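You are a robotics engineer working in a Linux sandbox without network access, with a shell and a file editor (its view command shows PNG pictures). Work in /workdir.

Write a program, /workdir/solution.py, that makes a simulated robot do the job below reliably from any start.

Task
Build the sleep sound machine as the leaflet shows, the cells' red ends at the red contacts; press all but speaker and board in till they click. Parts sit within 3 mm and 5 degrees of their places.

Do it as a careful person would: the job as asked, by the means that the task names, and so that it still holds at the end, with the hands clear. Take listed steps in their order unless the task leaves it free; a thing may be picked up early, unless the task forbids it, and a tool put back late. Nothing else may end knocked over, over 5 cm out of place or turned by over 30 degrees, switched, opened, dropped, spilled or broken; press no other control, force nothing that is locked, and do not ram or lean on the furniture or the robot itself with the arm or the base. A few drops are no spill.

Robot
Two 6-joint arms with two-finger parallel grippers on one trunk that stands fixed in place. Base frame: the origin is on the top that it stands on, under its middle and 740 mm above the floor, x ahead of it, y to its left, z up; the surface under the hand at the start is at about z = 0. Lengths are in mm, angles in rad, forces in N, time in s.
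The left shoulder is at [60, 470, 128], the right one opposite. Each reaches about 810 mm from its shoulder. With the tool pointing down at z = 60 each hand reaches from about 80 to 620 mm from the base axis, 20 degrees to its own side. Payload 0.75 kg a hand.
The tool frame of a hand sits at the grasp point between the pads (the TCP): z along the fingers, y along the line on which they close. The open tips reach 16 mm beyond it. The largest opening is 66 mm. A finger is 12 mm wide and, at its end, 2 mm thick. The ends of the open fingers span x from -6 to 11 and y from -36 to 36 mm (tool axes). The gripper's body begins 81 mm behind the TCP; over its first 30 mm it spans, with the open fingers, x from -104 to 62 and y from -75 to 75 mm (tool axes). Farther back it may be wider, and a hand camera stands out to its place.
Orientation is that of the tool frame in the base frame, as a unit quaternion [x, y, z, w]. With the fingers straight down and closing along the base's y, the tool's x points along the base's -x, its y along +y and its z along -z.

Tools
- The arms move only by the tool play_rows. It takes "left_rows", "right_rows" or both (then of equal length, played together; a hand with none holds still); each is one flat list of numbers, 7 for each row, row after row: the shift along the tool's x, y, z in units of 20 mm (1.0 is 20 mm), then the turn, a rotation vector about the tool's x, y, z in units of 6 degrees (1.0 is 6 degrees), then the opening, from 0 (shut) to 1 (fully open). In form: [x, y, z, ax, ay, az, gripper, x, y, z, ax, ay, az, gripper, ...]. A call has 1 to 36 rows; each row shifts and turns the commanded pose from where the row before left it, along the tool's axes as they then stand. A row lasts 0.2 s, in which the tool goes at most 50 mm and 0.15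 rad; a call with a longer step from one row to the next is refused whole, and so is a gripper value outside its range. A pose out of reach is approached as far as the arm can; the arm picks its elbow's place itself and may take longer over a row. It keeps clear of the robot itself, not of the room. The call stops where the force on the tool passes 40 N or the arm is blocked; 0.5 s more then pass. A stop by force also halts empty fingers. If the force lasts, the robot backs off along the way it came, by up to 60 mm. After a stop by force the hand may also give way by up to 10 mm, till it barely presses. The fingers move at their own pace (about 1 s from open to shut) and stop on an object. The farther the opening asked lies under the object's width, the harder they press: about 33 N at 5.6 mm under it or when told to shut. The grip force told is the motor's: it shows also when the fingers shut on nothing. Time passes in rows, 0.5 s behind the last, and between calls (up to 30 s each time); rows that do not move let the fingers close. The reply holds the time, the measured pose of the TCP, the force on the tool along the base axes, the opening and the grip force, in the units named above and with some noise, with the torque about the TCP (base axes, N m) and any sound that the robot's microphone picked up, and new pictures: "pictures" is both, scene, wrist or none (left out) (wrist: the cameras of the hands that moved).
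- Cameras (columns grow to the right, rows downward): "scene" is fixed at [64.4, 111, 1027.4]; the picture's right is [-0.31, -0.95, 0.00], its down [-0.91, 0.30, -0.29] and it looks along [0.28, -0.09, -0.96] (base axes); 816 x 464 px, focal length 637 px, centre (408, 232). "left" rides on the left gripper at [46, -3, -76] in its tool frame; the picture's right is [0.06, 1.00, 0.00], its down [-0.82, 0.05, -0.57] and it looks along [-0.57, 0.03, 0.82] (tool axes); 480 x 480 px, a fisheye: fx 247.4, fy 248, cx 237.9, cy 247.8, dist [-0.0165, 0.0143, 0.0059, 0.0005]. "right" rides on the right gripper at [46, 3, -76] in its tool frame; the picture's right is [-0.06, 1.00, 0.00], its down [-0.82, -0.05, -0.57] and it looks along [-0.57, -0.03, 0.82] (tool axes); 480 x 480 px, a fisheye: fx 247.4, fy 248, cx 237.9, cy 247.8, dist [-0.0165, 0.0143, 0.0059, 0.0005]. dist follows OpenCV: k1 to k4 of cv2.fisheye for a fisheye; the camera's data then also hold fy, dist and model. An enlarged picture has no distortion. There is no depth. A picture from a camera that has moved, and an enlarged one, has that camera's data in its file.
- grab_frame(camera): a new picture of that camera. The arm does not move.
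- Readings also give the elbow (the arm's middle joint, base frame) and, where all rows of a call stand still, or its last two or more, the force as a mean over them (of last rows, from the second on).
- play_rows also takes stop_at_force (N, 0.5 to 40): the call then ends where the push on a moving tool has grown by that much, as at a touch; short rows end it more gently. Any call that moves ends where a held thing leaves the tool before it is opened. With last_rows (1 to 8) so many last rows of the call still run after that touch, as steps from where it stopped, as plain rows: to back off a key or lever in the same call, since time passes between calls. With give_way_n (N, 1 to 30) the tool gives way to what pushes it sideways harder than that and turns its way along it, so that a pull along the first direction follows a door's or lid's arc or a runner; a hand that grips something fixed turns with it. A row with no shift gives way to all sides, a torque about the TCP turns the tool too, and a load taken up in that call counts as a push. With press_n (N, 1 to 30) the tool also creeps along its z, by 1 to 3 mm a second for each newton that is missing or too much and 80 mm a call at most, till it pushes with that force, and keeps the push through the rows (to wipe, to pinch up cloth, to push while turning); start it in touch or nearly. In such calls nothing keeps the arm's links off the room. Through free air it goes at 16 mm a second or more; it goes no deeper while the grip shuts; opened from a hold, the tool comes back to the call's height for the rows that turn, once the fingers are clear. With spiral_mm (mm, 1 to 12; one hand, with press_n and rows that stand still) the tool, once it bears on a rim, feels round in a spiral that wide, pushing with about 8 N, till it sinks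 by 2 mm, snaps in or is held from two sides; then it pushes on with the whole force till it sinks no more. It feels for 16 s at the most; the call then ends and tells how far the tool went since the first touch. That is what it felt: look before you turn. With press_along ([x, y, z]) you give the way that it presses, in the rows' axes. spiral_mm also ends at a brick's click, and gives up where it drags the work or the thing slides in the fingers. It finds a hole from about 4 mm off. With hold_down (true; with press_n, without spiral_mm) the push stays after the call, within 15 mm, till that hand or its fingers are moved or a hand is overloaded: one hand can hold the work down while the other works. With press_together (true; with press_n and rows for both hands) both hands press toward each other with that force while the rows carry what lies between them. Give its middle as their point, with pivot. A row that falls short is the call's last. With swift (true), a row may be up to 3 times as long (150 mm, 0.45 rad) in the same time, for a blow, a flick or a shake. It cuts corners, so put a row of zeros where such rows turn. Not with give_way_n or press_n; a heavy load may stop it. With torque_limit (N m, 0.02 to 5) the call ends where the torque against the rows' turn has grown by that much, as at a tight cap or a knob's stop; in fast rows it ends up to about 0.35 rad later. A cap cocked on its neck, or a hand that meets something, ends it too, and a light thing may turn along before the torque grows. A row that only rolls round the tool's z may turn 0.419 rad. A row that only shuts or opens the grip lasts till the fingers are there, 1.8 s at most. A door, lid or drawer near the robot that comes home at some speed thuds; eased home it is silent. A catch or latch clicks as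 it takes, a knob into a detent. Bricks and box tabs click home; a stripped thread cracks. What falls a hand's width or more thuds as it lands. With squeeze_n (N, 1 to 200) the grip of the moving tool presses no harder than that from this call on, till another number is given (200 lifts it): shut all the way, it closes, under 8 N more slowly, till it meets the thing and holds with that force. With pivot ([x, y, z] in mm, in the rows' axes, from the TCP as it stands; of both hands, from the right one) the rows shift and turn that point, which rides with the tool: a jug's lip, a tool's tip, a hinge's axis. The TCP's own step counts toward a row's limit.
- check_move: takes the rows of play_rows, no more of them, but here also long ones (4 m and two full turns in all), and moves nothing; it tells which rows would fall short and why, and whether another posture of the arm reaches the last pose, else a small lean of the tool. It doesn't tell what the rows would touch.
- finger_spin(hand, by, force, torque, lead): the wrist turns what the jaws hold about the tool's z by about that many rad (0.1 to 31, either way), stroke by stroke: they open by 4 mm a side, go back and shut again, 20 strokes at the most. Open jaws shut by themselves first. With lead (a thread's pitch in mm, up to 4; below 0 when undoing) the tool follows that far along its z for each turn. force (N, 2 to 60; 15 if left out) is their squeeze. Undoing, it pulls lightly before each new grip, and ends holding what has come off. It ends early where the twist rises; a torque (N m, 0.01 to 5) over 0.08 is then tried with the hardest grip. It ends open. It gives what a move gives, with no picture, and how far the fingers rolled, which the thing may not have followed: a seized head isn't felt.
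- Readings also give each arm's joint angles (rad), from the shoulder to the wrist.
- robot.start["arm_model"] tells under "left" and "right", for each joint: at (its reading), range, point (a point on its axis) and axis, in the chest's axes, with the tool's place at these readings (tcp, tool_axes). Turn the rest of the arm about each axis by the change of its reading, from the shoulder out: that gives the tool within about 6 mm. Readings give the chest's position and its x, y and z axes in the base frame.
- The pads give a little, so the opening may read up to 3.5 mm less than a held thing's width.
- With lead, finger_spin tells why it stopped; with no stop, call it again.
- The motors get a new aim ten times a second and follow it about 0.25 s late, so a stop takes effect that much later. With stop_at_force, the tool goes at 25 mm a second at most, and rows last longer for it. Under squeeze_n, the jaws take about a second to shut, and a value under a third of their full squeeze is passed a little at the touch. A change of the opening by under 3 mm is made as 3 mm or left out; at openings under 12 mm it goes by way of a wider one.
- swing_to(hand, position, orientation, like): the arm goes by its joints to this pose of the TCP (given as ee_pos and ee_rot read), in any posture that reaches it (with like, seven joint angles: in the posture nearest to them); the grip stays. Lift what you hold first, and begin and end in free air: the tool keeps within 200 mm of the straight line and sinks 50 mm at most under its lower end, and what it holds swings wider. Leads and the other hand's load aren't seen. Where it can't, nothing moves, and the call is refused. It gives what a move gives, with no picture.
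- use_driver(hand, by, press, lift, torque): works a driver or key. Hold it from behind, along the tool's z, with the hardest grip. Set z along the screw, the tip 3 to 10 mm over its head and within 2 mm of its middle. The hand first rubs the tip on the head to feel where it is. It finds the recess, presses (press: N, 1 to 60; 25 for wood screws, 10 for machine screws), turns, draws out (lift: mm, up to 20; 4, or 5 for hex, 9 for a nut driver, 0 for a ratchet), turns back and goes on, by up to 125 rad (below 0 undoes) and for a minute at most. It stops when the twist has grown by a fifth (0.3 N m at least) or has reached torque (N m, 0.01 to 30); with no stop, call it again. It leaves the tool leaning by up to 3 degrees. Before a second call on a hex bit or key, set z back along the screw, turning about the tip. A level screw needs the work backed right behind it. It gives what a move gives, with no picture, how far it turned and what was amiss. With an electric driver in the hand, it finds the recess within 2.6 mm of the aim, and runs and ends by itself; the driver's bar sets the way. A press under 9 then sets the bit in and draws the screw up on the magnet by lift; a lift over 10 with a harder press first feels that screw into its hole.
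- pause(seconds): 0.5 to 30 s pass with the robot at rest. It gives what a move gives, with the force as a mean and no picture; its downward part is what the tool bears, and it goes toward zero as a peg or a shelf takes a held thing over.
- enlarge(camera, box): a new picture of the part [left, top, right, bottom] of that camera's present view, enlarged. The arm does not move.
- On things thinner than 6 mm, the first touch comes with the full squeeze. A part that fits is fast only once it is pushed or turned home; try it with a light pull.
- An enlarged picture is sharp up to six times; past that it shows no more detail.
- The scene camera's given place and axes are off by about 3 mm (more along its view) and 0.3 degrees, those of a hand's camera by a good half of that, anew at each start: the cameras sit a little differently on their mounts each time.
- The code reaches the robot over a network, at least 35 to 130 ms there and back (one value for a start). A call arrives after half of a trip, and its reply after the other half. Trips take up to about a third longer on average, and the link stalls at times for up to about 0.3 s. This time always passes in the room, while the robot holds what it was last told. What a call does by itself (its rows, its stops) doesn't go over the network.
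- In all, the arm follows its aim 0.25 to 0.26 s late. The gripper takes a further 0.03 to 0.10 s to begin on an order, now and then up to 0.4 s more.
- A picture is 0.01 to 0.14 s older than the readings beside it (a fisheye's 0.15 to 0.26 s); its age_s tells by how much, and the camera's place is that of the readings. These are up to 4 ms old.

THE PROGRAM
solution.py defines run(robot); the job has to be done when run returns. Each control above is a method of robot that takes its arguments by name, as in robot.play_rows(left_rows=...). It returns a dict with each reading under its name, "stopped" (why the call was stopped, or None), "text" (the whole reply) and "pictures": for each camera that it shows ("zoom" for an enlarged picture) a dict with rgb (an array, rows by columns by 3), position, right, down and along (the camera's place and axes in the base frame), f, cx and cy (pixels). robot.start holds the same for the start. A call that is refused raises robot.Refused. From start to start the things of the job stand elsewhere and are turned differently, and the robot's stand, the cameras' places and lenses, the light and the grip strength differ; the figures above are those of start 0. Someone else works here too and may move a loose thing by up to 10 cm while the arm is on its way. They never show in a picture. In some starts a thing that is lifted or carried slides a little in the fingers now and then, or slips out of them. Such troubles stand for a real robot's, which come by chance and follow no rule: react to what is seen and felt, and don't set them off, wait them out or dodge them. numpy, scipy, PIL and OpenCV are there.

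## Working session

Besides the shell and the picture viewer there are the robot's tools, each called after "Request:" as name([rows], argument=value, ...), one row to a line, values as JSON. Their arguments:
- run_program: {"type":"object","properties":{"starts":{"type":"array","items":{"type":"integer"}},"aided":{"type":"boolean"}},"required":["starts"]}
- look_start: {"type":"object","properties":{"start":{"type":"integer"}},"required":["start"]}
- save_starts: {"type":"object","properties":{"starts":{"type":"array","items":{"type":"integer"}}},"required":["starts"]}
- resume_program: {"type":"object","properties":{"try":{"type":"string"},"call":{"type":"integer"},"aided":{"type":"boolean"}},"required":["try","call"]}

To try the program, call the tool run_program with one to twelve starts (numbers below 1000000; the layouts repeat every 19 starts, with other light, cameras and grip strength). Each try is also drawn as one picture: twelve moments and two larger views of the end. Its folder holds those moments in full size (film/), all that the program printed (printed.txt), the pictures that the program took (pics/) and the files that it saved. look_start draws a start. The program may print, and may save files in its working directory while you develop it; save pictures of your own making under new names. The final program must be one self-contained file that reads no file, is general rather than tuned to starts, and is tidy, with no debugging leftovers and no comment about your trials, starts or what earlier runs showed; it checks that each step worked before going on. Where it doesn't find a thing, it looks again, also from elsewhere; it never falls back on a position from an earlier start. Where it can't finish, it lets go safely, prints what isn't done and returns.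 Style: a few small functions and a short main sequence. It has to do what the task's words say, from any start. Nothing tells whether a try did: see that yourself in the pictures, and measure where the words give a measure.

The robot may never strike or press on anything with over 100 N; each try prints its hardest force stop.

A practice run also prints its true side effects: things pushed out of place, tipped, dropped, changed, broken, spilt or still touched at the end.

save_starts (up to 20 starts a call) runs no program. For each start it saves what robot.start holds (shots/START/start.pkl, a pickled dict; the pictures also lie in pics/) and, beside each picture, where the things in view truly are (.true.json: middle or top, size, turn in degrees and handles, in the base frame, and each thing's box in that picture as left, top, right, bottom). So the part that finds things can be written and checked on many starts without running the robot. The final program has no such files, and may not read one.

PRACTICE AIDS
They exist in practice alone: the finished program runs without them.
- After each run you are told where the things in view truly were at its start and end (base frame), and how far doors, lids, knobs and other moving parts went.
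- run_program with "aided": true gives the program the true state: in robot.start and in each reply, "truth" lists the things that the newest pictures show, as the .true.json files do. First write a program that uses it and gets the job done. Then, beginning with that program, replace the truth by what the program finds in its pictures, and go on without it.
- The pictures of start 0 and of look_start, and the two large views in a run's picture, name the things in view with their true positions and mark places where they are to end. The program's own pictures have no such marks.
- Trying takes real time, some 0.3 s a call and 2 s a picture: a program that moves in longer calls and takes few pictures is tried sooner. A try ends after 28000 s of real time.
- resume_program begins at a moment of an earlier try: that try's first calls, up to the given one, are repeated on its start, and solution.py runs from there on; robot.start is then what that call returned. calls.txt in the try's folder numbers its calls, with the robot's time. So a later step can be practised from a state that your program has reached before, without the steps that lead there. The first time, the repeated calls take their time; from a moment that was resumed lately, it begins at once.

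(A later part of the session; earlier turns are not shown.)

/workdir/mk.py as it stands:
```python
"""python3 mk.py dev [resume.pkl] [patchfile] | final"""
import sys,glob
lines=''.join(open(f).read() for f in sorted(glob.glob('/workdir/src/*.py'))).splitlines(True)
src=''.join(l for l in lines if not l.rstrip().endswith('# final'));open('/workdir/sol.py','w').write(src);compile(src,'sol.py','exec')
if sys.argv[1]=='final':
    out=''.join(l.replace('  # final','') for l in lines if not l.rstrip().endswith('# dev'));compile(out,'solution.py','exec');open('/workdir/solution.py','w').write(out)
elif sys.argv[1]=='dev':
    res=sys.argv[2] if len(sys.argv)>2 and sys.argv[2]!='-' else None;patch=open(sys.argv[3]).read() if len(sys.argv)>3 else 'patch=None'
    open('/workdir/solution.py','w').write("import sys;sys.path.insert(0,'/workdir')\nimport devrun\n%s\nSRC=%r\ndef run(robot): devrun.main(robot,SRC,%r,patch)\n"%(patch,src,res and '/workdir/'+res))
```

Request:
run_program(starts=[7,0,9,2], aided=true)

```text
start 7: the program ran to its end; ended at 507 s after 195 calls; force stops 0; side effects: none; picture: runs/056_start7/film.png
truly, at the start (base frame, mm): sound machine chassis middle [280.0, 16.0, 17.0], turned -142.0 degrees; small speaker middle [238.0, 232.0, 19.0], turned -88.0 degrees; circuit board middle [348.0, 391.0, 25.0], turned -180.0 degrees; lithium cell middle [213.0, 336.0, 11.0], turned -88.0 degrees; lithium cell middle [258.0, 337.0, 11.0], turned 92.0 degrees; sound machine cover middle [335.0, -210.0, 25.0], turned -91.0 degrees; speaker grille middle [233.0, -153.0, 12.0], turned -91.0 degrees; sound cartridge middle [269.0, -269.0, 23.0], turned -91.0 degrees; power button middle [262.0, -214.0, 11.0], turned -91.0 degrees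; control knob middle [212.0, -208.0, 12.0], turned -91.0 degrees; control knob middle [124.0, -276.0, 8.0], turned 79.0 degrees; cell tray middle [284.0, 285.0, 7.0], turned -88.0 degrees; cover tray middle [277.0, -209.0, 6.0], turned -91.0 degrees; leaflet middle [556.0, 78.0, 133.0], turned -90.0 degrees
truly, at the end (base frame, mm): sound machine chassis middle [280.0, 16.0, 17.0], turned -142.0 degrees; small speaker middle [238.0, 232.0, 19.0], turned -88.0 degrees; circuit board middle [348.0, 391.0, 25.0], turned -180.0 degrees; lithium cell middle [213.0, 336.0, 11.0], turned -88.0 degrees; lithium cell middle [258.0, 337.0, 11.0], turned 92.0 degrees; sound machine cover middle [303.0, -49.0, 38.0], turned 55.0 degrees; speaker grille middle [233.0, -153.0, 12.0], turned -91.0 degrees; sound cartridge middle [269.0, -269.0, 23.0], turned -91.0 degrees; power button middle [262.0, -214.0, 11.0], turned -91.0 degrees; control knob middle [212.0, -208.0, 12.0], turned -91.0 degrees; control knob middle [124.0, -276.0, 8.0], turned 79.0 degrees; cell tray middle [284.0, 285.0, 7.0], turned -88.0 degrees; cover tray middle [277.0, -209.0, 6.0], turned -91.0 degrees; leaflet middle [556.0, 78.0, 133.0], turned -90.0 degrees

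start 0: the program ran to its end; ended at 328 s after 142 calls; force stops 0; side effects: none; picture: runs/056_start0/film.png
truly, at the start (base frame, mm): sound machine chassis middle [357.0, 25.0, 17.0], turned 17.0 degrees; small speaker middle [273.0, 222.0, 19.0], turned -89.0 degrees; circuit board middle [371.0, 354.0, 25.0], turned 169.0 degrees; lithium cell middle [248.0, 327.0, 11.0], turned -89.0 degrees; lithium cell middle [293.0, 328.0, 11.0], turned 91.0 degrees; sound machine cover middle [389.0, -260.0, 25.0], turned -96.0 degrees; speaker grille middle [292.0, -195.0, 12.0], turned -96.0 degrees; sound cartridge middle [318.0, -313.0, 23.0], turned -96.0 degrees; power button middle [316.0, -258.0, 11.0], turned -96.0 degrees; control knob middle [267.0, -248.0, 12.0], turned -96.0 degrees; control knob middle [166.0, -340.0, 8.0], turned -150.0 degrees; cover tray middle [332.0, -254.0, 6.0], turned -96.0 degrees; cell tray middle [319.0, 276.0, 7.0], turned -89.0 degrees; leaflet middle [584.0, 38.0, 133.0], turned -95.0 degrees
truly, at the end (base frame, mm): sound machine chassis middle [357.0, 25.0, 17.0], turned 17.0 degrees; small speaker middle [273.0, 222.0, 19.0], turned -89.0 degrees; circuit board middle [371.0, 354.0, 25.0], turned 169.0 degrees; lithium cell middle [248.0, 327.0, 11.0], turned -89.0 degrees; lithium cell middle [293.0, 328.0, 11.0], turned 91.0 degrees; sound machine cover middle [385.0, -224.0, 28.0], turned -73.0 degrees; speaker grille middle [292.0, -195.0, 12.0], turned -96.0 degrees; sound cartridge middle [318.0, -313.0, 23.0], turned -96.0 degrees; power button middle [316.0, -258.0, 11.0], turned -96.0 degrees; control knob middle [267.0, -248.0, 12.0], turned -96.0 degrees; control knob middle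 [166.0, -340.0, 8.0], turned -150.0 degrees; cell tray middle [319.0, 276.0, 7.0], turned -89.0 degrees; cover tray middle [332.0, -254.0, 6.0], turned -96.0 degrees

start 9: the program ran to its end; ended at 334 s after 142 calls; force stops 0; side effects: none; picture: runs/056_start9/film.png
truly, at the start (base frame, mm): sound machine chassis middle [302.0, -54.0, 17.0], turned -149.0 degrees; small speaker middle [244.0, 129.0, 19.0], turned -100.0 degrees; circuit board middle [403.0, 217.0, 27.0], turned 115.0 degrees; lithium cell middle [241.0, 236.0, 11.0], turned -100.0 degrees; lithium cell middle [285.0, 229.0, 11.0], turned 80.0 degrees; sound machine cover middle [380.0, -257.0, 25.0], turned -89.0 degrees; speaker grille middle [276.0, -204.0, 12.0], turned -89.0 degrees; sound cartridge middle [315.0, -318.0, 23.0], turned -89.0 degrees; power button middle [307.0, -263.0, 11.0], turned -89.0 degrees; control knob middle [257.0, -259.0, 12.0], turned -89.0 degrees; control knob middle [91.0, -284.0, 8.0], turned 151.0 degrees; cell tray middle [301.0, 172.0, 7.0], turned -100.0 degrees; cover tray middle [322.0, -258.0, 6.0], turned -89.0 degrees; leaflet middle [598.0, 22.0, 133.0], turned -90.0 degrees
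truly, at the end (base frame, mm): sound machine chassis middle [302.0, -54.0, 17.0], turned -149.0 degrees; small speaker middle [244.0, 129.0, 19.0], turned -100.0 degrees; circuit board middle [403.0, 217.0, 27.0], turned 115.0 degrees; lithium cell middle [241.0, 236.0, 11.0], turned -100.0 degrees; lithium cell middle [285.0, 229.0, 11.0], turned 80.0 degrees; sound machine cover middle [366.0, -198.0, 29.0], turned -114.0 degrees; speaker grille middle [272.0, -207.0, 12.0], turned -87.0 degrees; sound cartridge middle [315.0, -318.0, 23.0], turned -89.0 degrees; power button middle [301.0, -268.0, 11.0], turned -91.0 degrees; control knob middle [257.0, -259.0, 12.0], turned -89.0 degrees; control knob middle [91.0, -284.0, 8.0], turned 151.0 degrees; cover tray middle [322.0, -258.0, 6.0], turned -89.0 degrees; cell tray middle [301.0, 172.0, 7.0], turned -100.0 degrees

start 2: the program ran to its end; ended at 325 s after 150 calls; force stops 0; side effects: none; picture: runs/056_start2/film.png
truly, at the start (base frame, mm): sound machine chassis middle [258.0, -24.0, 17.0], turned -89.0 degrees; small speaker middle [189.0, 190.0, 19.0], turned -88.0 degrees; circuit board middle [158.0, 345.0, 25.0], turned 170.0 degrees; lithium cell middle [163.0, 293.0, 11.0], turned -88.0 degrees; lithium cell middle [208.0, 296.0, 11.0], turned 92.0 degrees; sound machine cover middle [278.0, -265.0, 25.0], turned -90.0 degrees; speaker grille middle [175.0, -210.0, 12.0], turned -90.0 degrees; sound cartridge middle [212.0, -325.0, 23.0], turned -90.0 degrees; power button middle [205.0, -270.0, 11.0], turned -90.0 degrees; control knob middle [155.0, -265.0, 12.0], turned -90.0 degrees; control knob middle [70.0, -295.0, 8.0], turned 86.0 degrees; leaflet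 middle [501.0, -41.0, 133.0], turned -90.0 degrees; cover tray middle [220.0, -265.0, 6.0], turned -90.0 degrees; cell tray middle [235.0, 244.0, 7.0], turned -88.0 degrees
truly, at the end (base frame, mm): sound machine chassis middle [258.0, -24.0, 17.0], turned -89.0 degrees; small speaker middle [189.0, 190.0, 19.0], turned -88.0 degrees; circuit board middle [158.0, 345.0, 25.0], turned 170.0 degrees; lithium cell middle [163.0, 293.0, 11.0], turned -88.0 degrees; lithium cell middle [208.0, 296.0, 11.0], turned 92.0 degrees; sound machine cover middle [295.0, -169.0, 36.0], turned -92.0 degrees; speaker grille middle [175.0, -210.0, 12.0], turned -90.0 degrees; sound cartridge middle [212.0, -325.0, 23.0], turned -90.0 degrees; power button middle [205.0, -270.0, 11.0], turned -90.0 degrees; control knob middle [155.0, -265.0, 12.0], turned -90.0 degrees; control knob middle [70.0, -295.0, 8.0], turned 86.0 degrees; cover tray middle [220.0, -265.0, 6.0], turned -90.0 degrees; cell tray middle [235.0, 244.0, 7.0], turned -88.0 degrees; leaflet middle [501.0, -41.0, 133.0], turned -90.0 degrees
```

```bash
cd /workdir && cp cand_v4.py solution.py; python3 s11.py 056
```

```text
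## 056_start0 END t 328 calls 142
   1 <cover z32 0°> m40:0.45+1.13 m42:0.63+0.98 f44:0.80 w57.0 h0.78 h0.76 HELD
   2 <cover z28 7°> m59:0.47+1.22 m61:0.69+1.07 f63:0.96 w57.0 h0.75 h0.74 HELD
   3 <cover z30 4°> m78:0.52+1.16 m80:0.66+0.91 f82:0.82 w57.0 h0.84 h0.84 HELD
   4 <cover z31 8°> m97:0.54+1.15 m99:0.74+0.97 f101:0.88 w57.0 h0.77 h0.77 HELD
   5 <cover z28 3°> m116:0.59+1.08 m118:0.70+0.82 f120:0.80 w57.0 h0.85 h0.80 HELD
## 056_start2 END t 325 calls 150
   1 <cover z36 12°> m48:0.62+1.07 m50:0.56+1.13 f52:1.00 w57.0 h0.90 h0.86 HELD
   2 <cover z28 8°> m67:0.65+1.06 m69:0.57+1.13 f71:1.07 w57.0 h0.91 h0.85 HELD
   3 <cover z39 11°> m86:0.60+0.93 m88:0.52+0.88 f90:0.83 w57.0 h0.77 h0.75 HELD
   4 <cover z29 8°> m105:0.62+1.03 m107:0.59+1.10 f109:1.07 w57.0 h0.90 h0.82 HELD
   5 <cover z36 8°> m124:0.64+0.98 m126:0.58+1.03 f128:0.98 w57.0 h0.89 h0.86 HELD
## 056_start7 END t 507 calls 195
   1 <cover z28 16°> m40:0.55+0.96 m42:0.74+0.78 f44:0.75 w57.0 h0.77 h0.63 HELD
   2 <cover z27 7°> m59:0.63+0.96 m61:0.79+0.79 f63:0.72 w57.0 h0.83 h0.72 HELD
   3 <cover z38 27°> m78:0.46+0.53 m80:0.51+0.56 m82:0.51+0.65 m84:0.53+0.77 m90:0.51+0.56 m94:0.50+0.30 m96:0.51+0.53 !no cover is to be seen m100:0.27+0.21 m106:0.50+0.61 m110:0.50+0.33 m112:0.53+0.46 !no cover is to be seen m116:0.26+0.33 m122:0.51+0.60 m126:0.51+0.33 m128:0.52+0.44 !no cover is to be seen m138:0.49+0.61 m142:0.53+0.33 m144:0.54+0.56 !no cover is to be seen m148:0.26+0.26 m154:0.50+0.60 m158:0.53+0.29 m160:0.51+0.52 !no cover is to be seen m170:0.51+0.60 m174:0.51+0.28 m176:0.50+0.43 !no cover is to 
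## 056_start9 END t 334 calls 142
   1 <cover z29 3°> m40:0.69+1.11 m42:0.80+1.01 f44:0.92 w57.0 h0.88 h0.85 HELD
   2 <cover z30 11°> m59:0.65+1.14 m61:0.69+1.01 f63:0.96 w57.0 h0.93 h0.87 HELD
   3 <cover z29 3°> m78:0.71+1.11 m80:0.81+1.02 f82:0.89 w57.0 h0.89 h0.85 HELD
   4 <cover z30 11°> m97:0.66+1.14 m99:0.70+1.00 f101:0.94 w57.0 h0.94 h0.88 HELD
   5 <cover z29 3°> m116:0.59+1.10 m118:0.67+1.01 f120:0.92 w57.0 h0.91 h0.82 HELD
```

```bash
cd /workdir && python3 mk.py final && awk 'length>120' solution.py; wc -l solution.py; cp solution.py cand_v5.py; diff cand_v4.py cand_v5.py
```

```text
1187 solution.py
831a832,838
> def lying_around(arm, picture, part, place, count):
>     """Where a picture shows such parts on the table. Of too many, the farthest are drawings on the leaflet."""
>     poses = locate(picture, arm.grey, part, place, 150, lambda point: beside_machine(arm, point))
>     poses = sorted((T for T in poses if beside_machine(arm, T[:3, 3])), key=lambda T: T[0, 3])
>     return [(part, pose) for pose in poses[:count]]
> 
> 
834,841c841,846
<     picture = arm.look_around(place)
<     for part in {p.name: p for p in parts if p.side == arm.side and not p.placed}.values():
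<         for kind in (part, part.fallen) if part.fallen and part.name == arm.missed else (part,):
<             poses = locate(picture, arm.grey, kind, place, 150, lambda point: beside_machine(arm, point))
<             for pose in poses:
<                 arm.loose = [seen for seen in arm.loose if apart(seen[1], pose) > 12] + [(kind, pose)]
<             if poses:
<                 break
---
>     picture, wanted = arm.look_around(place), [p for p in parts if p.side == arm.side and not p.placed]
>     for name, part in {p.name: p for p in wanted}.items():
>         seen = lying_around(arm, picture, part, place, sum(p.name == name for p in wanted))
>         if not seen and part.fallen and name == arm.missed:
>             seen = lying_around(arm, picture, part.fallen, place, 1)
>         arm.loose = [old for old in arm.loose if all(apart(old[1], pose) > 12 for _, pose in seen)] + seen
1148a1154,1155
>             if part.shape is COVER:
>                 part.tilt = .1  # it may have come to lie on a tray's rim
```

Request:
run_program(starts=[2008,3028])

```text
start 2008: the program ran to its end; ended at 856 s after 385 calls; force stops 0; side effects: none; picture: runs/057_start2008/film.png
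truly, at the start (base frame, mm): sound machine chassis middle [273.0, 74.0, 17.0], turned 26.0 degrees; small speaker middle [243.0, 244.0, 19.0], turned -85.0 degrees; circuit board middle [315.0, 335.0, 28.0], turned -100.0 degrees; lithium cell middle [212.0, 347.0, 11.0], turned -85.0 degrees; lithium cell middle [257.0, 350.0, 11.0], turned 95.0 degrees; sound machine cover middle [338.0, -207.0, 25.0], turned -91.0 degrees; speaker grille middle [236.0, -150.0, 12.0], turned -91.0 degrees; sound cartridge middle [270.0, -265.0, 23.0], turned -91.0 degrees; power button middle [265.0, -210.0, 11.0], turned -91.0 degrees; control knob middle [215.0, -204.0, 12.0], turned -91.0 degrees; control knob middle [77.0, -312.0, 8.0], turned -13.0 degrees; leaflet middle [525.0, -7.0, 133.0], turned -88.0 degrees; cell tray middle [286.0, 300.0, 7.0], turned -85.0 degrees; cover tray middle [280.0, -206.0, 6.0], turned -91.0 degrees
truly, at the end (base frame, mm): sound machine chassis middle [271.0, 75.0, 17.0], turned 28.0 degrees; small speaker middle [227.0, 51.0, 25.0], turned -102.0 degrees; circuit board middle [296.0, 88.0, 41.0], turned 28.0 degrees; lithium cell middle [290.0, 99.0, 17.0], turned 27.0 degrees; lithium cell middle [302.0, 76.0, 17.0], turned 27.0 degrees; sound machine cover middle [271.0, 75.0, 27.0], turned 28.0 degrees; speaker grille middle [227.0, 52.0, 49.0], turned 72.0 degrees; sound cartridge middle [297.0, 107.0, 48.0], turned 28.0 degrees; power button middle [265.0, 72.0, 51.0], turned -80.0 degrees; control knob middle [293.0, 76.0, 52.0], turned 131.0 degrees; control knob middle [325.0, 92.0, 52.0], turned 120.0 degrees; cell tray middle [286.0, 300.0, 7.0], turned -85.0 degrees; cover tray middle [277.0, -208.0, 6.0], turned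 -92.0 degrees
The sleep sound machine is built.

start 3028: the program ran to its end; ended at 839 s after 383 calls; force stops 0; side effects: none; picture: runs/057_start3028/film.png
truly, at the start (base frame, mm): sound machine chassis middle [280.0, 16.0, 17.0], turned -142.0 degrees; small speaker middle [238.0, 232.0, 19.0], turned -88.0 degrees; circuit board middle [348.0, 391.0, 25.0], turned -180.0 degrees; lithium cell middle [213.0, 336.0, 11.0], turned -88.0 degrees; lithium cell middle [258.0, 337.0, 11.0], turned 92.0 degrees; sound machine cover middle [335.0, -210.0, 25.0], turned -91.0 degrees; speaker grille middle [233.0, -153.0, 12.0], turned -91.0 degrees; sound cartridge middle [269.0, -269.0, 23.0], turned -91.0 degrees; power button middle [262.0, -214.0, 11.0], turned -91.0 degrees; control knob middle [212.0, -208.0, 12.0], turned -91.0 degrees; control knob middle [124.0, -276.0, 8.0], turned 79.0 degrees; cover tray middle [277.0, -209.0, 6.0], turned -91.0 degrees; cell tray middle [284.0, 285.0, 7.0], turned -88.0 degrees; leaflet middle [556.0, 78.0, 133.0], turned -90.0 degrees
truly, at the end (base frame, mm): sound machine chassis middle [278.0, 18.0, 17.0], turned -142.0 degrees; small speaker middle [318.0, 49.0, 25.0], turned -86.0 degrees; circuit board middle [256.0, 1.0, 41.0], turned -142.0 degrees; lithium cell middle [264.0, -9.0, 17.0], turned -142.0 degrees; lithium cell middle [248.0, 11.0, 17.0], turned -142.0 degrees; sound machine cover middle [278.0, 18.0, 27.0], turned -142.0 degrees; speaker grille middle [318.0, 49.0, 49.0], turned -79.0 degrees; sound cartridge middle [257.0, -17.0, 48.0], turned -142.0 degrees; power button middle [284.0, 23.0, 51.0], turned 67.0 degrees; control knob middle [257.0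, 14.0, 52.0], turned -81.0 degrees; control knob middle [228.0, -8.0, 52.0], turned 132.0 degrees; cell tray middle [284.0, 285.0, 7.0], turned -88.0 degrees; cover tray middle [275.0, -212.0, 6.0], turned -91.0 degrees; leaflet middle [556.0, 78.0, 133.0], turned -90.0 degrees
The sleep sound machine is built.
```

```bash
cd /workdir; ls; cmp solution.py cand_v5.py && echo same; wc -l solution.py
```

```text
__pycache__
ba.py
banked_v1.py
base.py
cand_v2.py
cand_v3.py
cand_v4.py
cand_v5.py
core.py
cover_scores.pkl
dev.py
devrun.py
ed.py
exp1.py
exp10.py
exp11.py
exp2.py
exp3.py
exp4.py
exp5.py
exp6.py
exp7.py
exp8.py
exp9.py
fallen_scores.pkl
find.py
harness.py
job.py
kin.py
lay.py
lg.sh
mk.py
models.py
mont.py
p.py
pd.py
pics
pp.py
refine.py
runs
s10.py
s11.py
s2.py
shots
show.py
sl.py
sol.py
solution.py
src
src_v1
src_v2
src_v3
src_v4
src_v5
src_v6
st.py
start0
t1.py
t10.py
t11.py
t12.py
t13.py
t14.py
t15.py
t16.py
t17.py
t18.py
t19.py
t2.py
t3.py
t4.py
t5.py
t6.py
t7.py
t8.py
t9.py
tb.py
tc.py
tf.py
th.py
th2.py
tl.py
tl2.py
tp.py
ts.py
tv.py
tw.py
v.py
vis.py
vv.py
wrap.py
same
1187 solution.py
```

Request:
run_program(starts=[4001,4002,4003,4004,4005,4006,4007,4008,4009,4010,4011,4012])

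```text
start 4001: the program ran to its end; ended at 882 s after 398 calls; force stops 0; side effects: none; picture: runs/058_start4001/film.png
truly, at the start (base frame, mm): sound machine chassis middle [289.0, -12.0, 17.0], turned 22.0 degrees; small speaker middle [288.0, 216.0, 19.0], turned -88.0 degrees; circuit board middle [302.0, 393.0, 21.0], turned -178.0 degrees; lithium cell middle [261.0, 320.0, 11.0], turned -88.0 degrees; lithium cell middle [306.0, 322.0, 11.0], turned 92.0 degrees; sound machine cover middle [381.0, -235.0, 25.0], turned -100.0 degrees; speaker grille middle [290.0, -163.0, 12.0], turned -100.0 degrees; sound cartridge middle [306.0, -282.0, 23.0], turned -100.0 degrees; power button middle [309.0, -227.0, 11.0], turned -100.0 degrees; control knob middle [260.0, -213.0, 12.0], turned -100.0 degrees; control knob middle [214.0, -297.0, 12.0], turned 132.0 degrees; cell tray middle [334.0, 270.0, 7.0], turned -88.0 degrees; cover tray middle [324.0, -225.0, 6.0], turned -100.0 degrees; leaflet middle [576.0, -47.0, 133.0], turned -92.0 degrees
truly, at the end (base frame, mm): sound machine chassis middle [288.0, -13.0, 17.0], turned 21.0 degrees; small speaker middle [242.0, -31.0, 25.0], turned -111.0 degrees; circuit board middle [314.0, -3.0, 41.0], turned 21.0 degrees; lithium cell middle [310.0, 10.0, 17.0], turned 21.0 degrees; lithium cell middle [319.0, -15.0, 17.0], turned 21.0 degrees; sound machine cover middle [288.0, -13.0, 27.0], turned 21.0 degrees; speaker grille middle [242.0, -31.0, 49.0], turned -94.0 degrees; sound cartridge middle [318.0, 15.0, 48.0], turned 21.0 degrees; power button middle [282.0, -15.0, 51.0], turned -95.0 degrees; control knob middle [344.0, -2.0, 52.0], turned 131.0 degrees; control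 knob middle [310.0, -15.0, 52.0], turned -152.0 degrees; cell tray middle [333.0, 270.0, 7.0], turned -88.0 degrees; cover tray middle [321.0, -228.0, 6.0], turned -101.0 degrees
The sleep sound machine is built.

start 4002: the program ran to its end; ended at 999 s after 431 calls; force stops 1, the hardest at 40 N; side effects: none; picture: runs/058_start4002/film.png
truly, at the start (base frame, mm): sound machine chassis middle [359.0, -14.0, 17.0], turned -8.0 degrees; small speaker middle [284.0, 202.0, 19.0], turned -84.0 degrees; circuit board middle [382.0, 270.0, 28.0], turned -57.0 degrees; lithium cell middle [251.0, 304.0, 11.0], turned -84.0 degrees; lithium cell middle [296.0, 309.0, 11.0], turned 96.0 degrees; sound machine cover middle [378.0, -265.0, 25.0], turned -90.0 degrees; speaker grille middle [275.0, -210.0, 12.0], turned -90.0 degrees; sound cartridge middle [312.0, -325.0, 23.0], turned -90.0 degrees; power button middle [305.0, -270.0, 11.0], turned -90.0 degrees; control knob middle [255.0, -265.0, 12.0], turned -90.0 degrees; control knob middle [180.0, -330.0, 8.0], turned -178.0 degrees; cover tray middle [320.0, -265.0, 6.0], turned -90.0 degrees; cell tray middle [327.0, 259.0, 7.0], turned -84.0 degrees; leaflet middle [577.0, -91.0, 133.0], turned -93.0 degrees
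truly, at the end (base frame, mm): sound machine chassis middle [356.0, -14.0, 17.0], turned -8.0 degrees; small speaker middle [306.0, -6.0, 25.0], turned -46.0 degrees; circuit board middle [383.0, -18.0, 41.0], turned -8.0 degrees; lithium cell middle [386.0, -5.0, 17.0], turned -8.0 degrees; lithium cell middle [382.0, -31.0, 17.0], turned -8.0 degrees; sound machine cover middle [356.0, -14.0, 27.0], turned -8.0 degrees; speaker grille middle [307.0, -7.0, 49.0], turned -68.0 degrees; sound cartridge middle [395.0, -5.0, 48.0], turned -9.0 degrees; power button middle [349.0, -13.0, 51.0], turned 65.0 degrees; control knob middle [409.0, -32.0, 52.0], turned 80.0 degrees; control knob middle [374.0, -27.0, 52.0], turned -35.0 degrees; cover tray middle [317.0, -268.0, 6.0], turned -91.0 degrees; cell tray middle [327.0, 259.0, 7.0], turned -84.0 degrees; leaflet middle [577.0, -91.0, 133.0], turned -93.0 degrees
cartridge: it is not home
The sleep sound machine is built.

start 4003: the program ran to its end; ended at 1024 s after 450 calls; force stops 0; side effects: none; picture: runs/058_start4003/film.png
truly, at the start (base frame, mm): sound machine chassis middle [273.0, 74.0, 17.0], turned 26.0 degrees; small speaker middle [243.0, 244.0, 19.0], turned -85.0 degrees; circuit board middle [315.0, 335.0, 28.0], turned -100.0 degrees; lithium cell middle [212.0, 347.0, 11.0], turned -85.0 degrees; lithium cell middle [257.0, 350.0, 11.0], turned 95.0 degrees; sound machine cover middle [338.0, -207.0, 25.0], turned -91.0 degrees; speaker grille middle [236.0, -150.0, 12.0], turned -91.0 degrees; sound cartridge middle [270.0, -265.0, 23.0], turned -91.0 degrees; power button middle [265.0, -210.0, 11.0], turned -91.0 degrees; control knob middle [215.0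, -204.0, 12.0], turned -91.0 degrees; control knob middle [77.0, -312.0, 8.0], turned -13.0 degrees; cover tray middle [280.0, -206.0, 6.0], turned -91.0 degrees; leaflet middle [525.0, -7.0, 133.0], turned -88.0 degrees; cell tray middle [286.0, 300.0, 7.0], turned -85.0 degrees
truly, at the end (base frame, mm): sound machine chassis middle [271.0, 76.0, 17.0], turned 29.0 degrees; small speaker middle [227.0, 52.0, 25.0], turned -100.0 degrees; circuit board middle [295.0, 88.0, 41.0], turned 31.0 degrees; lithium cell middle [289.0, 101.0, 17.0], turned 28.0 degrees; lithium cell middle [302.0, 78.0, 17.0], turned 29.0 degrees; sound machine cover middle [271.0, 76.0, 27.0], turned 29.0 degrees; speaker grille middle [227.0, 52.0, 49.0], turned 90.0 degrees; sound cartridge middle [295.0, 107.0, 52.0], turned 30.0 degrees; power button middle [265.0, 70.0, 50.0], turned -62.0 degrees; control knob middle [294.0, 76.0, 52.0], turned 80.0 degrees; control knob middle [325.0, 94.0, 52.0], turned 119.0 degrees; cell tray middle [286.0, 300.0, 7.0], turned -85.0 degrees; cover tray middle [278.0, -209.0, 6.0], turned -92.0 degrees
grille: the fingers are 0.0 mm apart on the grille
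The sleep sound machine is built.

start 4004: the program ran to its end; ended at 848 s after 380 calls; force stops 0; side effects: none; picture: runs/058_start4004/film.png
truly, at the start (base frame, mm): sound machine chassis middle [333.0, 17.0, 17.0], turned -91.0 degrees; small speaker middle [290.0, 240.0, 19.0], turned -83.0 degrees; circuit board middle [396.0, 290.0, 26.0], turned -168.0 degrees; lithium cell middle [255.0, 341.0, 11.0], turned -83.0 degrees; lithium cell middle [299.0, 347.0, 11.0], turned 97.0 degrees; sound machine cover middle [380.0, -233.0, 25.0], turned -97.0 degrees; speaker grille middle [284.0, -166.0, 12.0], turned -97.0 degrees; sound cartridge middle [307.0, -285.0, 23.0], turned -97.0 degrees; power button middle [307.0, -229.0, 11.0], turned -97.0 degrees; control knob middle [258.0, -219.0, 12.0], turned -97.0 degrees; control knob middle [222.0, -300.0, 12.0], turned 64.0 degrees; cover tray middle [322.0, -226.0, 6.0], turned -97.0 degrees; cell tray middle [331.0, 297.0, 7.0], turned -83.0 degrees; leaflet middle [585.0, 24.0, 133.0], turned -87.0 degrees
truly, at the end (base frame, mm): sound machine chassis middle [332.0, 16.0, 17.0], turned -91.0 degrees; small speaker middle [333.0, 66.0, 25.0], turned -99.0 degrees; circuit board middle [331.0, -12.0, 41.0], turned -91.0 degrees; lithium cell middle [345.0, -12.0, 17.0], turned -91.0 degrees; lithium cell middle [319.0, -12.0, 17.0], turned -91.0 degrees; sound machine cover middle [332.0, 16.0, 27.0], turned -91.0 degrees; speaker grille middle [333.0, 66.0, 49.0], turned -97.0 degrees; sound cartridge middle [346.0, -22.0, 48.0], turned 90.0 degrees; power button middle [332.0, 23.0, 51.0], turned 128.0 degrees; control knob middle [321.0, -40.0, 52.0], turned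 -90.0 degrees; control knob middle [321.0, -4.0, 52.0], turned -46.0 degrees; cell tray middle [330.0, 297.0, 7.0], turned -83.0 degrees; cover tray middle [319.0, -229.0, 6.0], turned -97.0 degrees
The sleep sound machine is built.

start 4005: the program ran to its end; ended at 874 s after 392 calls; force stops 0; side effects: none; picture: runs/058_start4005/film.png
truly, at the start (base frame, mm): sound machine chassis middle [245.0, 51.0, 17.0], turned 3.0 degrees; small speaker middle [222.0, 249.0, 19.0], turned -84.0 degrees; circuit board middle [344.0, 248.0, 22.0], turned -70.0 degrees; lithium cell middle [189.0, 352.0, 11.0], turned -84.0 degrees; lithium cell middle [234.0, 356.0, 11.0], turned 96.0 degrees; sound machine cover middle [337.0, -196.0, 25.0], turned -90.0 degrees; speaker grille middle [233.0, -142.0, 12.0], turned -90.0 degrees; sound cartridge middle [271.0, -256.0, 23.0], turned -90.0 degrees; power button middle [264.0, -202.0, 11.0], turned -90.0 degrees; control knob middle [214.0, -197.0, 12.0], turned -90.0 degrees; control knob middle [84.0, -256.0, 8.0], turned -31.0 degrees; cover tray middle [279.0, -196.0, 6.0], turned -90.0 degrees; leaflet middle [547.0, 94.0, 133.0], turned -88.0 degrees; cell tray middle [264.0, 306.0, 7.0], turned -84.0 degrees
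truly, at the end (base frame, mm): sound machine chassis middle [245.0, 53.0, 17.0], turned 4.0 degrees; small speaker middle [195.0, 48.0, 25.0], turned -92.0 degrees; circuit board middle [273.0, 54.0, 41.0], turned 4.0 degrees; lithium cell middle [272.0, 68.0, 17.0], turned 5.0 degrees; lithium cell middle [274.0, 42.0, 17.0], turned 4.0 degrees; sound machine cover middle [245.0, 53.0, 27.0], turned 4.0 degrees; speaker grille middle [195.0, 49.0, 49.0], turned 34.0 degrees; sound cartridge middle [281.0, 70.0, 48.0], turned -176.0 degrees; power button middle [238.0, 52.0, 51.0], turned 67.0 degrees; control knob middle [265.0, 44.0, 52.0], turned -117.0 degrees; control knob middle [301.0, 46.0, 52.0], turned -174.0 degrees; cell tray middle [264.0, 306.0, 7.0], turned -84.0 degrees; cover tray middle [276.0, -198.0, 6.0], turned -90.0 degrees; leaflet middle [547.0, 94.0, 133.0], turned -88.0 degrees
The sleep sound machine is built.

start 4006: the program ran to its end; ended at 981 s after 439 calls; force stops 0; side effects: none; picture: runs/058_start4006/film.png
truly, at the start (base frame, mm): sound machine chassis middle [329.0, -18.0, 17.0], turned -25.0 degrees; small speaker middle [287.0, 175.0, 19.0], turned -88.0 degrees; circuit board middle [359.0, 188.0, 23.0], turned 103.0 degrees; lithium cell middle [261.0, 279.0, 11.0], turned -88.0 degrees; lithium cell middle [306.0, 280.0, 11.0], turned 92.0 degrees; sound machine cover middle [386.0, -241.0, 25.0], turned -88.0 degrees; speaker grille middle [281.0, -189.0, 12.0], turned -88.0 degrees; sound cartridge middle [322.0, -303.0, 23.0], turned -88.0 degrees; power button middle [313.0, -248.0, 11.0], turned -88.0 degrees; control knob middle [263.0, -245.0, 12.0], turned -88.0 degrees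; control knob middle [61.0, -309.0, 8.0], turned -109.0 degrees; cover tray middle [328.0, -243.0, 6.0], turned -88.0 degrees; cell tray middle [333.0, 228.0, 7.0], turned -88.0 degrees; leaflet middle [586.0, -87.0, 133.0], turned -95.0 degrees
truly, at the end (base frame, mm): sound machine chassis middle [328.0, -18.0, 17.0], turned -24.0 degrees; small speaker middle [282.0, 2.0, 25.0], turned 53.0 degrees; circuit board middle [354.0, -30.0, 41.0], turned -24.0 degrees; lithium cell middle [359.0, -18.0, 17.0], turned -25.0 degrees; lithium cell middle [348.0, -42.0, 17.0], turned -24.0 degrees; sound machine cover middle [328.0, -18.0, 27.0], turned -24.0 degrees; speaker grille middle [282.0, 2.0, 49.0], turned -69.0 degrees; sound cartridge middle [369.0, -20.0, 48.0], turned -24.0 degrees; power button middle [322.0, -16.0, 51.0], turned -129.0 degrees; control knob middle [342.0, -36.0, 52.0], turned -54.0 degrees; control knob middle [375.0, -51.0, 52.0], turned 60.0 degrees; cover tray middle [324.0, -246.0, 6.0], turned -89.0 degrees; cell tray middle [332.0, 228.0, 7.0], turned -88.0 degrees; leaflet middle [586.0, -87.0, 133.0], turned -95.0 degrees
speaker: the speaker is no longer under the hand
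speaker: no speaker is to be seen
The sleep sound machine is built.

start 4007: the program ran to its end; ended at 858 s after 389 calls; force stops 0; side effects: none; picture: runs/058_start4007/film.png
truly, at the start (base frame, mm): sound machine chassis middle [276.0, 13.0, 17.0], turned -160.0 degrees; small speaker middle [224.0, 254.0, 19.0], turned -97.0 degrees; circuit board middle [288.0, 175.0, 23.0], turned 74.0 degrees; lithium cell middle [216.0, 361.0, 11.0], turned -97.0 degrees; lithium cell middle [261.0, 355.0, 11.0], turned 83.0 degrees; sound machine cover middle [328.0, -215.0, 25.0], turned -90.0 degrees; speaker grille middle [225.0, -160.0, 12.0], turned -90.0 degrees; sound cartridge middle [262.0, -275.0, 23.0], turned -90.0 degrees; power button middle [255.0, -220.0, 11.0], turned -90.0 degrees; control knob middle [205.0, -215.0, 12.0], turned -90.0 degrees; control knob middle [179.0, -254.0, 12.0], turned -56.0 degrees; leaflet middle [528.0, -74.0, 133.0], turned -93.0 degrees; cover tray middle [270.0, -215.0, 6.0], turned -90.0 degrees; cell tray middle [279.0, 299.0, 7.0], turned -97.0 degrees
truly, at the end (base frame, mm): sound machine chassis middle [274.0, 15.0, 17.0], turned -160.0 degrees; small speaker middle [321.0, 32.0, 25.0], turned -106.0 degrees; circuit board middle [247.0, 5.0, 41.0], turned -161.0 degrees; lithium cell middle [252.0, -7.0, 17.0], turned -161.0 degrees; lithium cell middle [243.0, 18.0, 17.0], turned -160.0 degrees; sound machine cover middle [274.0, 15.0, 27.0], turned -160.0 degrees; speaker grille middle [321.0, 32.0, 49.0], turned 65.0 degrees; sound cartridge middle [242.0, -13.0, 48.0], turned 20.0 degrees; power button middle [280.0, 17.0, 51.0], turned -128.0 degrees; control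 knob middle [217.0, 5.0, 52.0], turned -41.0 degrees; control knob middle [251.0, 17.0, 52.0], turned -172.0 degrees; cell tray middle [278.0, 299.0, 7.0], turned -97.0 degrees; cover tray middle [268.0, -217.0, 6.0], turned -91.0 degrees; leaflet middle [528.0, -74.0, 133.0], turned -93.0 degrees
The sleep sound machine is built.

start 4008: the program ran to its end; ended at 885 s after 402 calls; force stops 0; side effects: none; picture: runs/058_start4008/film.png
truly, at the start (base frame, mm): sound machine chassis middle [299.0, 7.0, 17.0], turned -44.0 degrees; small speaker middle [228.0, 220.0, 19.0], turned -86.0 degrees; circuit board middle [362.0, 176.0, 25.0], turned 160.0 degrees; lithium cell middle [198.0, 323.0, 11.0], turned -86.0 degrees; lithium cell middle [243.0, 327.0, 11.0], turned 94.0 degrees; sound machine cover middle [333.0, -198.0, 25.0], turned -89.0 degrees; speaker grille middle [229.0, -144.0, 12.0], turned -89.0 degrees; sound cartridge middle [268.0, -259.0, 23.0], turned -89.0 degrees; power button middle [260.0, -204.0, 11.0], turned -89.0 degrees; control knob middle [210.0, -199.0, 12.0], turned -89.0 degrees; control knob middle [107.0, -328.0, 8.0], turned 82.0 degrees; cover tray middle [275.0, -199.0, 6.0], turned -89.0 degrees; cell tray middle [272.0, 275.0, 7.0], turned -86.0 degrees; leaflet middle [542.0, 3.0, 133.0], turned -92.0 degrees
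truly, at the end (base frame, mm): sound machine chassis middle [298.0, 6.0, 17.0], turned -44.0 degrees; small speaker middle [262.0, 41.0, 25.0], turned -86.0 degrees; circuit board middle [317.0, -14.0, 41.0], turned -44.0 degrees; lithium cell middle [327.0, -5.0, 17.0], turned -45.0 degrees; lithium cell middle [309.0, -23.0, 17.0], turned -44.0 degrees; sound machine cover middle [298.0, 6.0, 27.0], turned -44.0 degrees; speaker grille middle [262.0, 40.0, 49.0], turned 47.0 degrees; sound cartridge middle [335.0, -10.0, 48.0], turned -44.0 degrees; power button middle [292.0, 10.0, 51.0], turned -59.0 degrees; control knob middle [305.0, -16.0, 52.0], turned -90.0 degrees; control knob middle [330.0, -41.0, 52.0], turned -68.0 degrees; cell tray middle [272.0, 275.0, 7.0], turned -86.0 degrees; cover tray middle [272.0, -202.0, 6.0], turned -90.0 degrees
The sleep sound machine is built.

start 4009: the program ran to its end; ended at 901 s after 386 calls; force stops 0; side effects: none; picture: runs/058_start4009/film.png
truly, at the start (base frame, mm): sound machine chassis middle [357.0, 25.0, 17.0], turned 17.0 degrees; small speaker middle [272.0, 223.0, 19.0], turned -89.0 degrees; circuit board middle [371.0, 354.0, 25.0], turned 169.0 degrees; lithium cell middle [248.0, 327.0, 11.0], turned -89.0 degrees; lithium cell middle [293.0, 328.0, 11.0], turned 91.0 degrees; sound machine cover middle [390.0, -260.0, 25.0], turned -96.0 degrees; speaker grille middle [292.0, -195.0, 12.0], turned -96.0 degrees; sound cartridge middle [318.0, -313.0, 23.0], turned -96.0 degrees; power button middle [316.0, -257.0, 11.0], turned -96.0 degrees; control knob middle [267.0, -248.0, 12.0], turned -96.0 degrees; control knob middle [166.0, -340.0, 8.0], turned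 -150.0 degrees; cell tray middle [319.0, 276.0, 7.0], turned -89.0 degrees; cover tray middle [332.0, -254.0, 6.0], turned -96.0 degrees; leaflet middle [584.0, 38.0, 133.0], turned -95.0 degrees
truly, at the end (base frame, mm): sound machine chassis middle [356.0, 24.0, 17.0], turned 17.0 degrees; small speaker middle [308.0, 9.0, 25.0], turned -103.0 degrees; circuit board middle [383.0, 32.0, 41.0], turned 17.0 degrees; lithium cell middle [379.0, 45.0, 17.0], turned 17.0 degrees; lithium cell middle [386.0, 20.0, 17.0], turned 17.0 degrees; sound machine cover middle [356.0, 24.0, 27.0], turned 17.0 degrees; speaker grille middle [308.0, 9.0, 49.0], turned 72.0 degrees; sound cartridge middle [387.0, 49.0, 48.0], turned 18.0 degrees; power button middle [349.0, 22.0, 51.0], turned 72.0 degrees; control knob middle [378.0, 20.0, 52.0], turned 131.0 degrees; control knob middle [412.0, 31.0, 52.0], turned 18.0 degrees; cell tray middle [319.0, 277.0, 7.0], turned -89.0 degrees; cover tray middle [329.0, -257.0, 6.0], turned -96.0 degrees
The sleep sound machine is built.

start 4010: the program ran to its end; ended at 849 s after 389 calls; force stops 0; side effects: none; picture: runs/058_start4010/film.png
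truly, at the start (base frame, mm): sound machine chassis middle [230.0, 22.0, 17.0], turned 168.0 degrees; small speaker middle [222.0, 233.0, 19.0], turned -90.0 degrees; circuit board middle [350.0, 190.0, 25.0], turned 140.0 degrees; lithium cell middle [200.0, 338.0, 11.0], turned -90.0 degrees; lithium cell middle [245.0, 338.0, 11.0], turned 90.0 degrees; sound machine cover middle [334.0, -208.0, 25.0], turned -86.0 degrees; speaker grille middle [228.0, -160.0, 12.0], turned -86.0 degrees; sound cartridge middle [272.0, -272.0, 23.0], turned -86.0 degrees; power button middle [262.0, -218.0, 11.0], turned -86.0 degrees; control knob middle [212.0, -216.0, 12.0], turned -86.0 degrees; control knob middle [-6.0, -233.0, 8.0], turned -46.0 degrees; cover tray middle [276.0, -212.0, 6.0], turned -86.0 degrees; leaflet middle [526.0, 63.0, 133.0], turned -92.0 degrees; cell tray middle [270.0, 285.0, 7.0], turned -90.0 degrees
truly, at the end (base frame, mm): sound machine chassis middle [229.0, 22.0, 17.0], turned 167.0 degrees; small speaker middle [278.0, 10.0, 25.0], turned -94.0 degrees; circuit board middle [201.0, 27.0, 41.0], turned 167.0 degrees; lithium cell middle [198.0, 15.0, 17.0], turned 167.0 degrees; lithium cell middle [204.0, 40.0, 17.0], turned 167.0 degrees; sound machine cover middle [229.0, 22.0, 27.0], turned 167.0 degrees; speaker grille middle [277.0, 10.0, 49.0], turned -69.0 degrees; sound cartridge middle [189.0, 15.0, 48.0], turned -13.0 degrees; power button middle [236.0, 19.0, 51.0], turned -55.0 degrees; control knob middle [211.0, 35.0, 52.0], turned -130.0 degrees; control knob middle [176.0, 43.0, 52.0], turned 166.0 degrees; cell tray middle [270.0, 285.0, 7.0], turned -90.0 degrees; cover tray middle [274.0, -214.0, 6.0], turned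 -87.0 degrees; leaflet middle [526.0, 63.0, 133.0], turned -92.0 degrees
The sleep sound machine is built.

start 4011: the program ran to its end; ended at 824 s after 382 calls; force stops 0; side effects: none; picture: runs/058_start4011/film.png
truly, at the start (base frame, mm): sound machine chassis middle [258.0, -24.0, 17.0], turned -89.0 degrees; small speaker middle [189.0, 190.0, 19.0], turned -88.0 degrees; circuit board middle [158.0, 345.0, 25.0], turned 170.0 degrees; lithium cell middle [163.0, 293.0, 11.0], turned -88.0 degrees; lithium cell middle [208.0, 296.0, 11.0], turned 92.0 degrees; sound machine cover middle [278.0, -265.0, 25.0], turned -90.0 degrees; speaker grille middle [175.0, -210.0, 12.0], turned -90.0 degrees; sound cartridge middle [212.0, -325.0, 23.0], turned -90.0 degrees; power button middle [205.0, -270.0, 11.0], turned -90.0 degrees; control knob middle [155.0, -265.0, 12.0], turned -90.0 degrees; control knob middle [70.0, -295.0, 8.0], turned 86.0 degrees; leaflet middle [501.0, -41.0, 133.0], turned -90.0 degrees; cell tray middle [235.0, 244.0, 7.0], turned -88.0 degrees; cover tray middle [220.0, -265.0, 6.0], turned -90.0 degrees
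truly, at the end (base frame, mm): sound machine chassis middle [257.0, -23.0, 17.0], turned -89.0 degrees; small speaker middle [255.0, 27.0, 25.0], turned -88.0 degrees; circuit board middle [257.0, -51.0, 41.0], turned -88.0 degrees; lithium cell middle [271.0, -51.0, 17.0], turned -89.0 degrees; lithium cell middle [245.0, -51.0, 17.0], turned -89.0 degrees; sound machine cover middle [257.0, -23.0, 27.0], turned -88.0 degrees; speaker grille middle [255.0, 27.0, 50.0], turned -44.0 degrees; sound cartridge middle [272.0, -61.0, 48.0], turned -88.0 degrees; power button middle [256.0, -16.0, 51.0], turned -89.0 degrees; control knob middle [247.0, -44.0, 52.0], turned -44.0 degrees; control knob middle [248.0, -80.0, 52.0], turned -3.0 degrees; cover tray middle [219.0, -265.0, 6.0], turned -90.0 degrees; cell tray middle [235.0, 244.0, 7.0], turned -88.0 degrees; leaflet middle [501.0, -41.0, 133.0], turned -90.0 degrees
The sleep sound machine is built.

start 4012: the program ran to its end; ended at 1003 s after 446 calls; force stops 0; side effects: none; picture: runs/058_start4012/film.png
truly, at the start (base frame, mm): sound machine chassis middle [288.0, 6.0, 17.0], turned -46.0 degrees; small speaker middle [224.0, 241.0, 19.0], turned -94.0 degrees; circuit board middle [347.0, 197.0, 24.0], turned -38.0 degrees; lithium cell middle [209.0, 348.0, 11.0], turned -94.0 degrees; lithium cell middle [254.0, 345.0, 11.0], turned 86.0 degrees; sound machine cover middle [324.0, -234.0, 25.0], turned -104.0 degrees; speaker grille middle [237.0, -156.0, 12.0], turned -104.0 degrees; sound cartridge middle [246.0, -276.0, 23.0], turned -104.0 degrees; power button middle [252.0, -221.0, 11.0], turned -104.0 degrees; control knob middle [205.0, -205.0, 12.0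], turned -104.0 degrees; control knob middle [163.0, -251.0, 12.0], turned -121.0 degrees; leaflet middle [533.0, 27.0, 133.0], turned -87.0 degrees; cell tray middle [275.0, 290.0, 7.0], turned -94.0 degrees; cover tray middle [268.0, -220.0, 6.0], turned -104.0 degrees
truly, at the end (base frame, mm): sound machine chassis middle [287.0, 5.0, 17.0], turned -46.0 degrees; small speaker middle [252.0, 41.0, 25.0], turned -95.0 degrees; circuit board middle [306.0, -16.0, 41.0], turned -46.0 degrees; lithium cell middle [316.0, -7.0, 17.0], turned -47.0 degrees; lithium cell middle [297.0, -24.0, 17.0], turned -46.0 degrees; sound machine cover middle [287.0, 5.0, 27.0], turned -46.0 degrees; speaker grille middle [253.0, 41.0, 49.0], turned 44.0 degrees; sound cartridge middle [324.0, -13.0, 48.0], turned 135.0 degrees; power button middle [282.0, 9.0, 51.0], turned -61.0 degrees; control knob middle [294.0, -17.0, 52.0], turned -106.0 degrees; control knob middle [319.0, -43.0, 52.0], turned 164.0 degrees; cell tray middle [276.0, 290.0, 7.0], turned -94.0 degrees; cover tray middle [265.0, -224.0, 6.0], turned -104.0 degrees
board: the left arm was stopped: stopped in row 9 (left hand): the held thing left the tool; the commanded pose is now the measured one
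board: the fingers are 4.3 mm apart on the board
knob: the fingers are 24.1 mm apart on the knob
The sleep sound machine is built.
```

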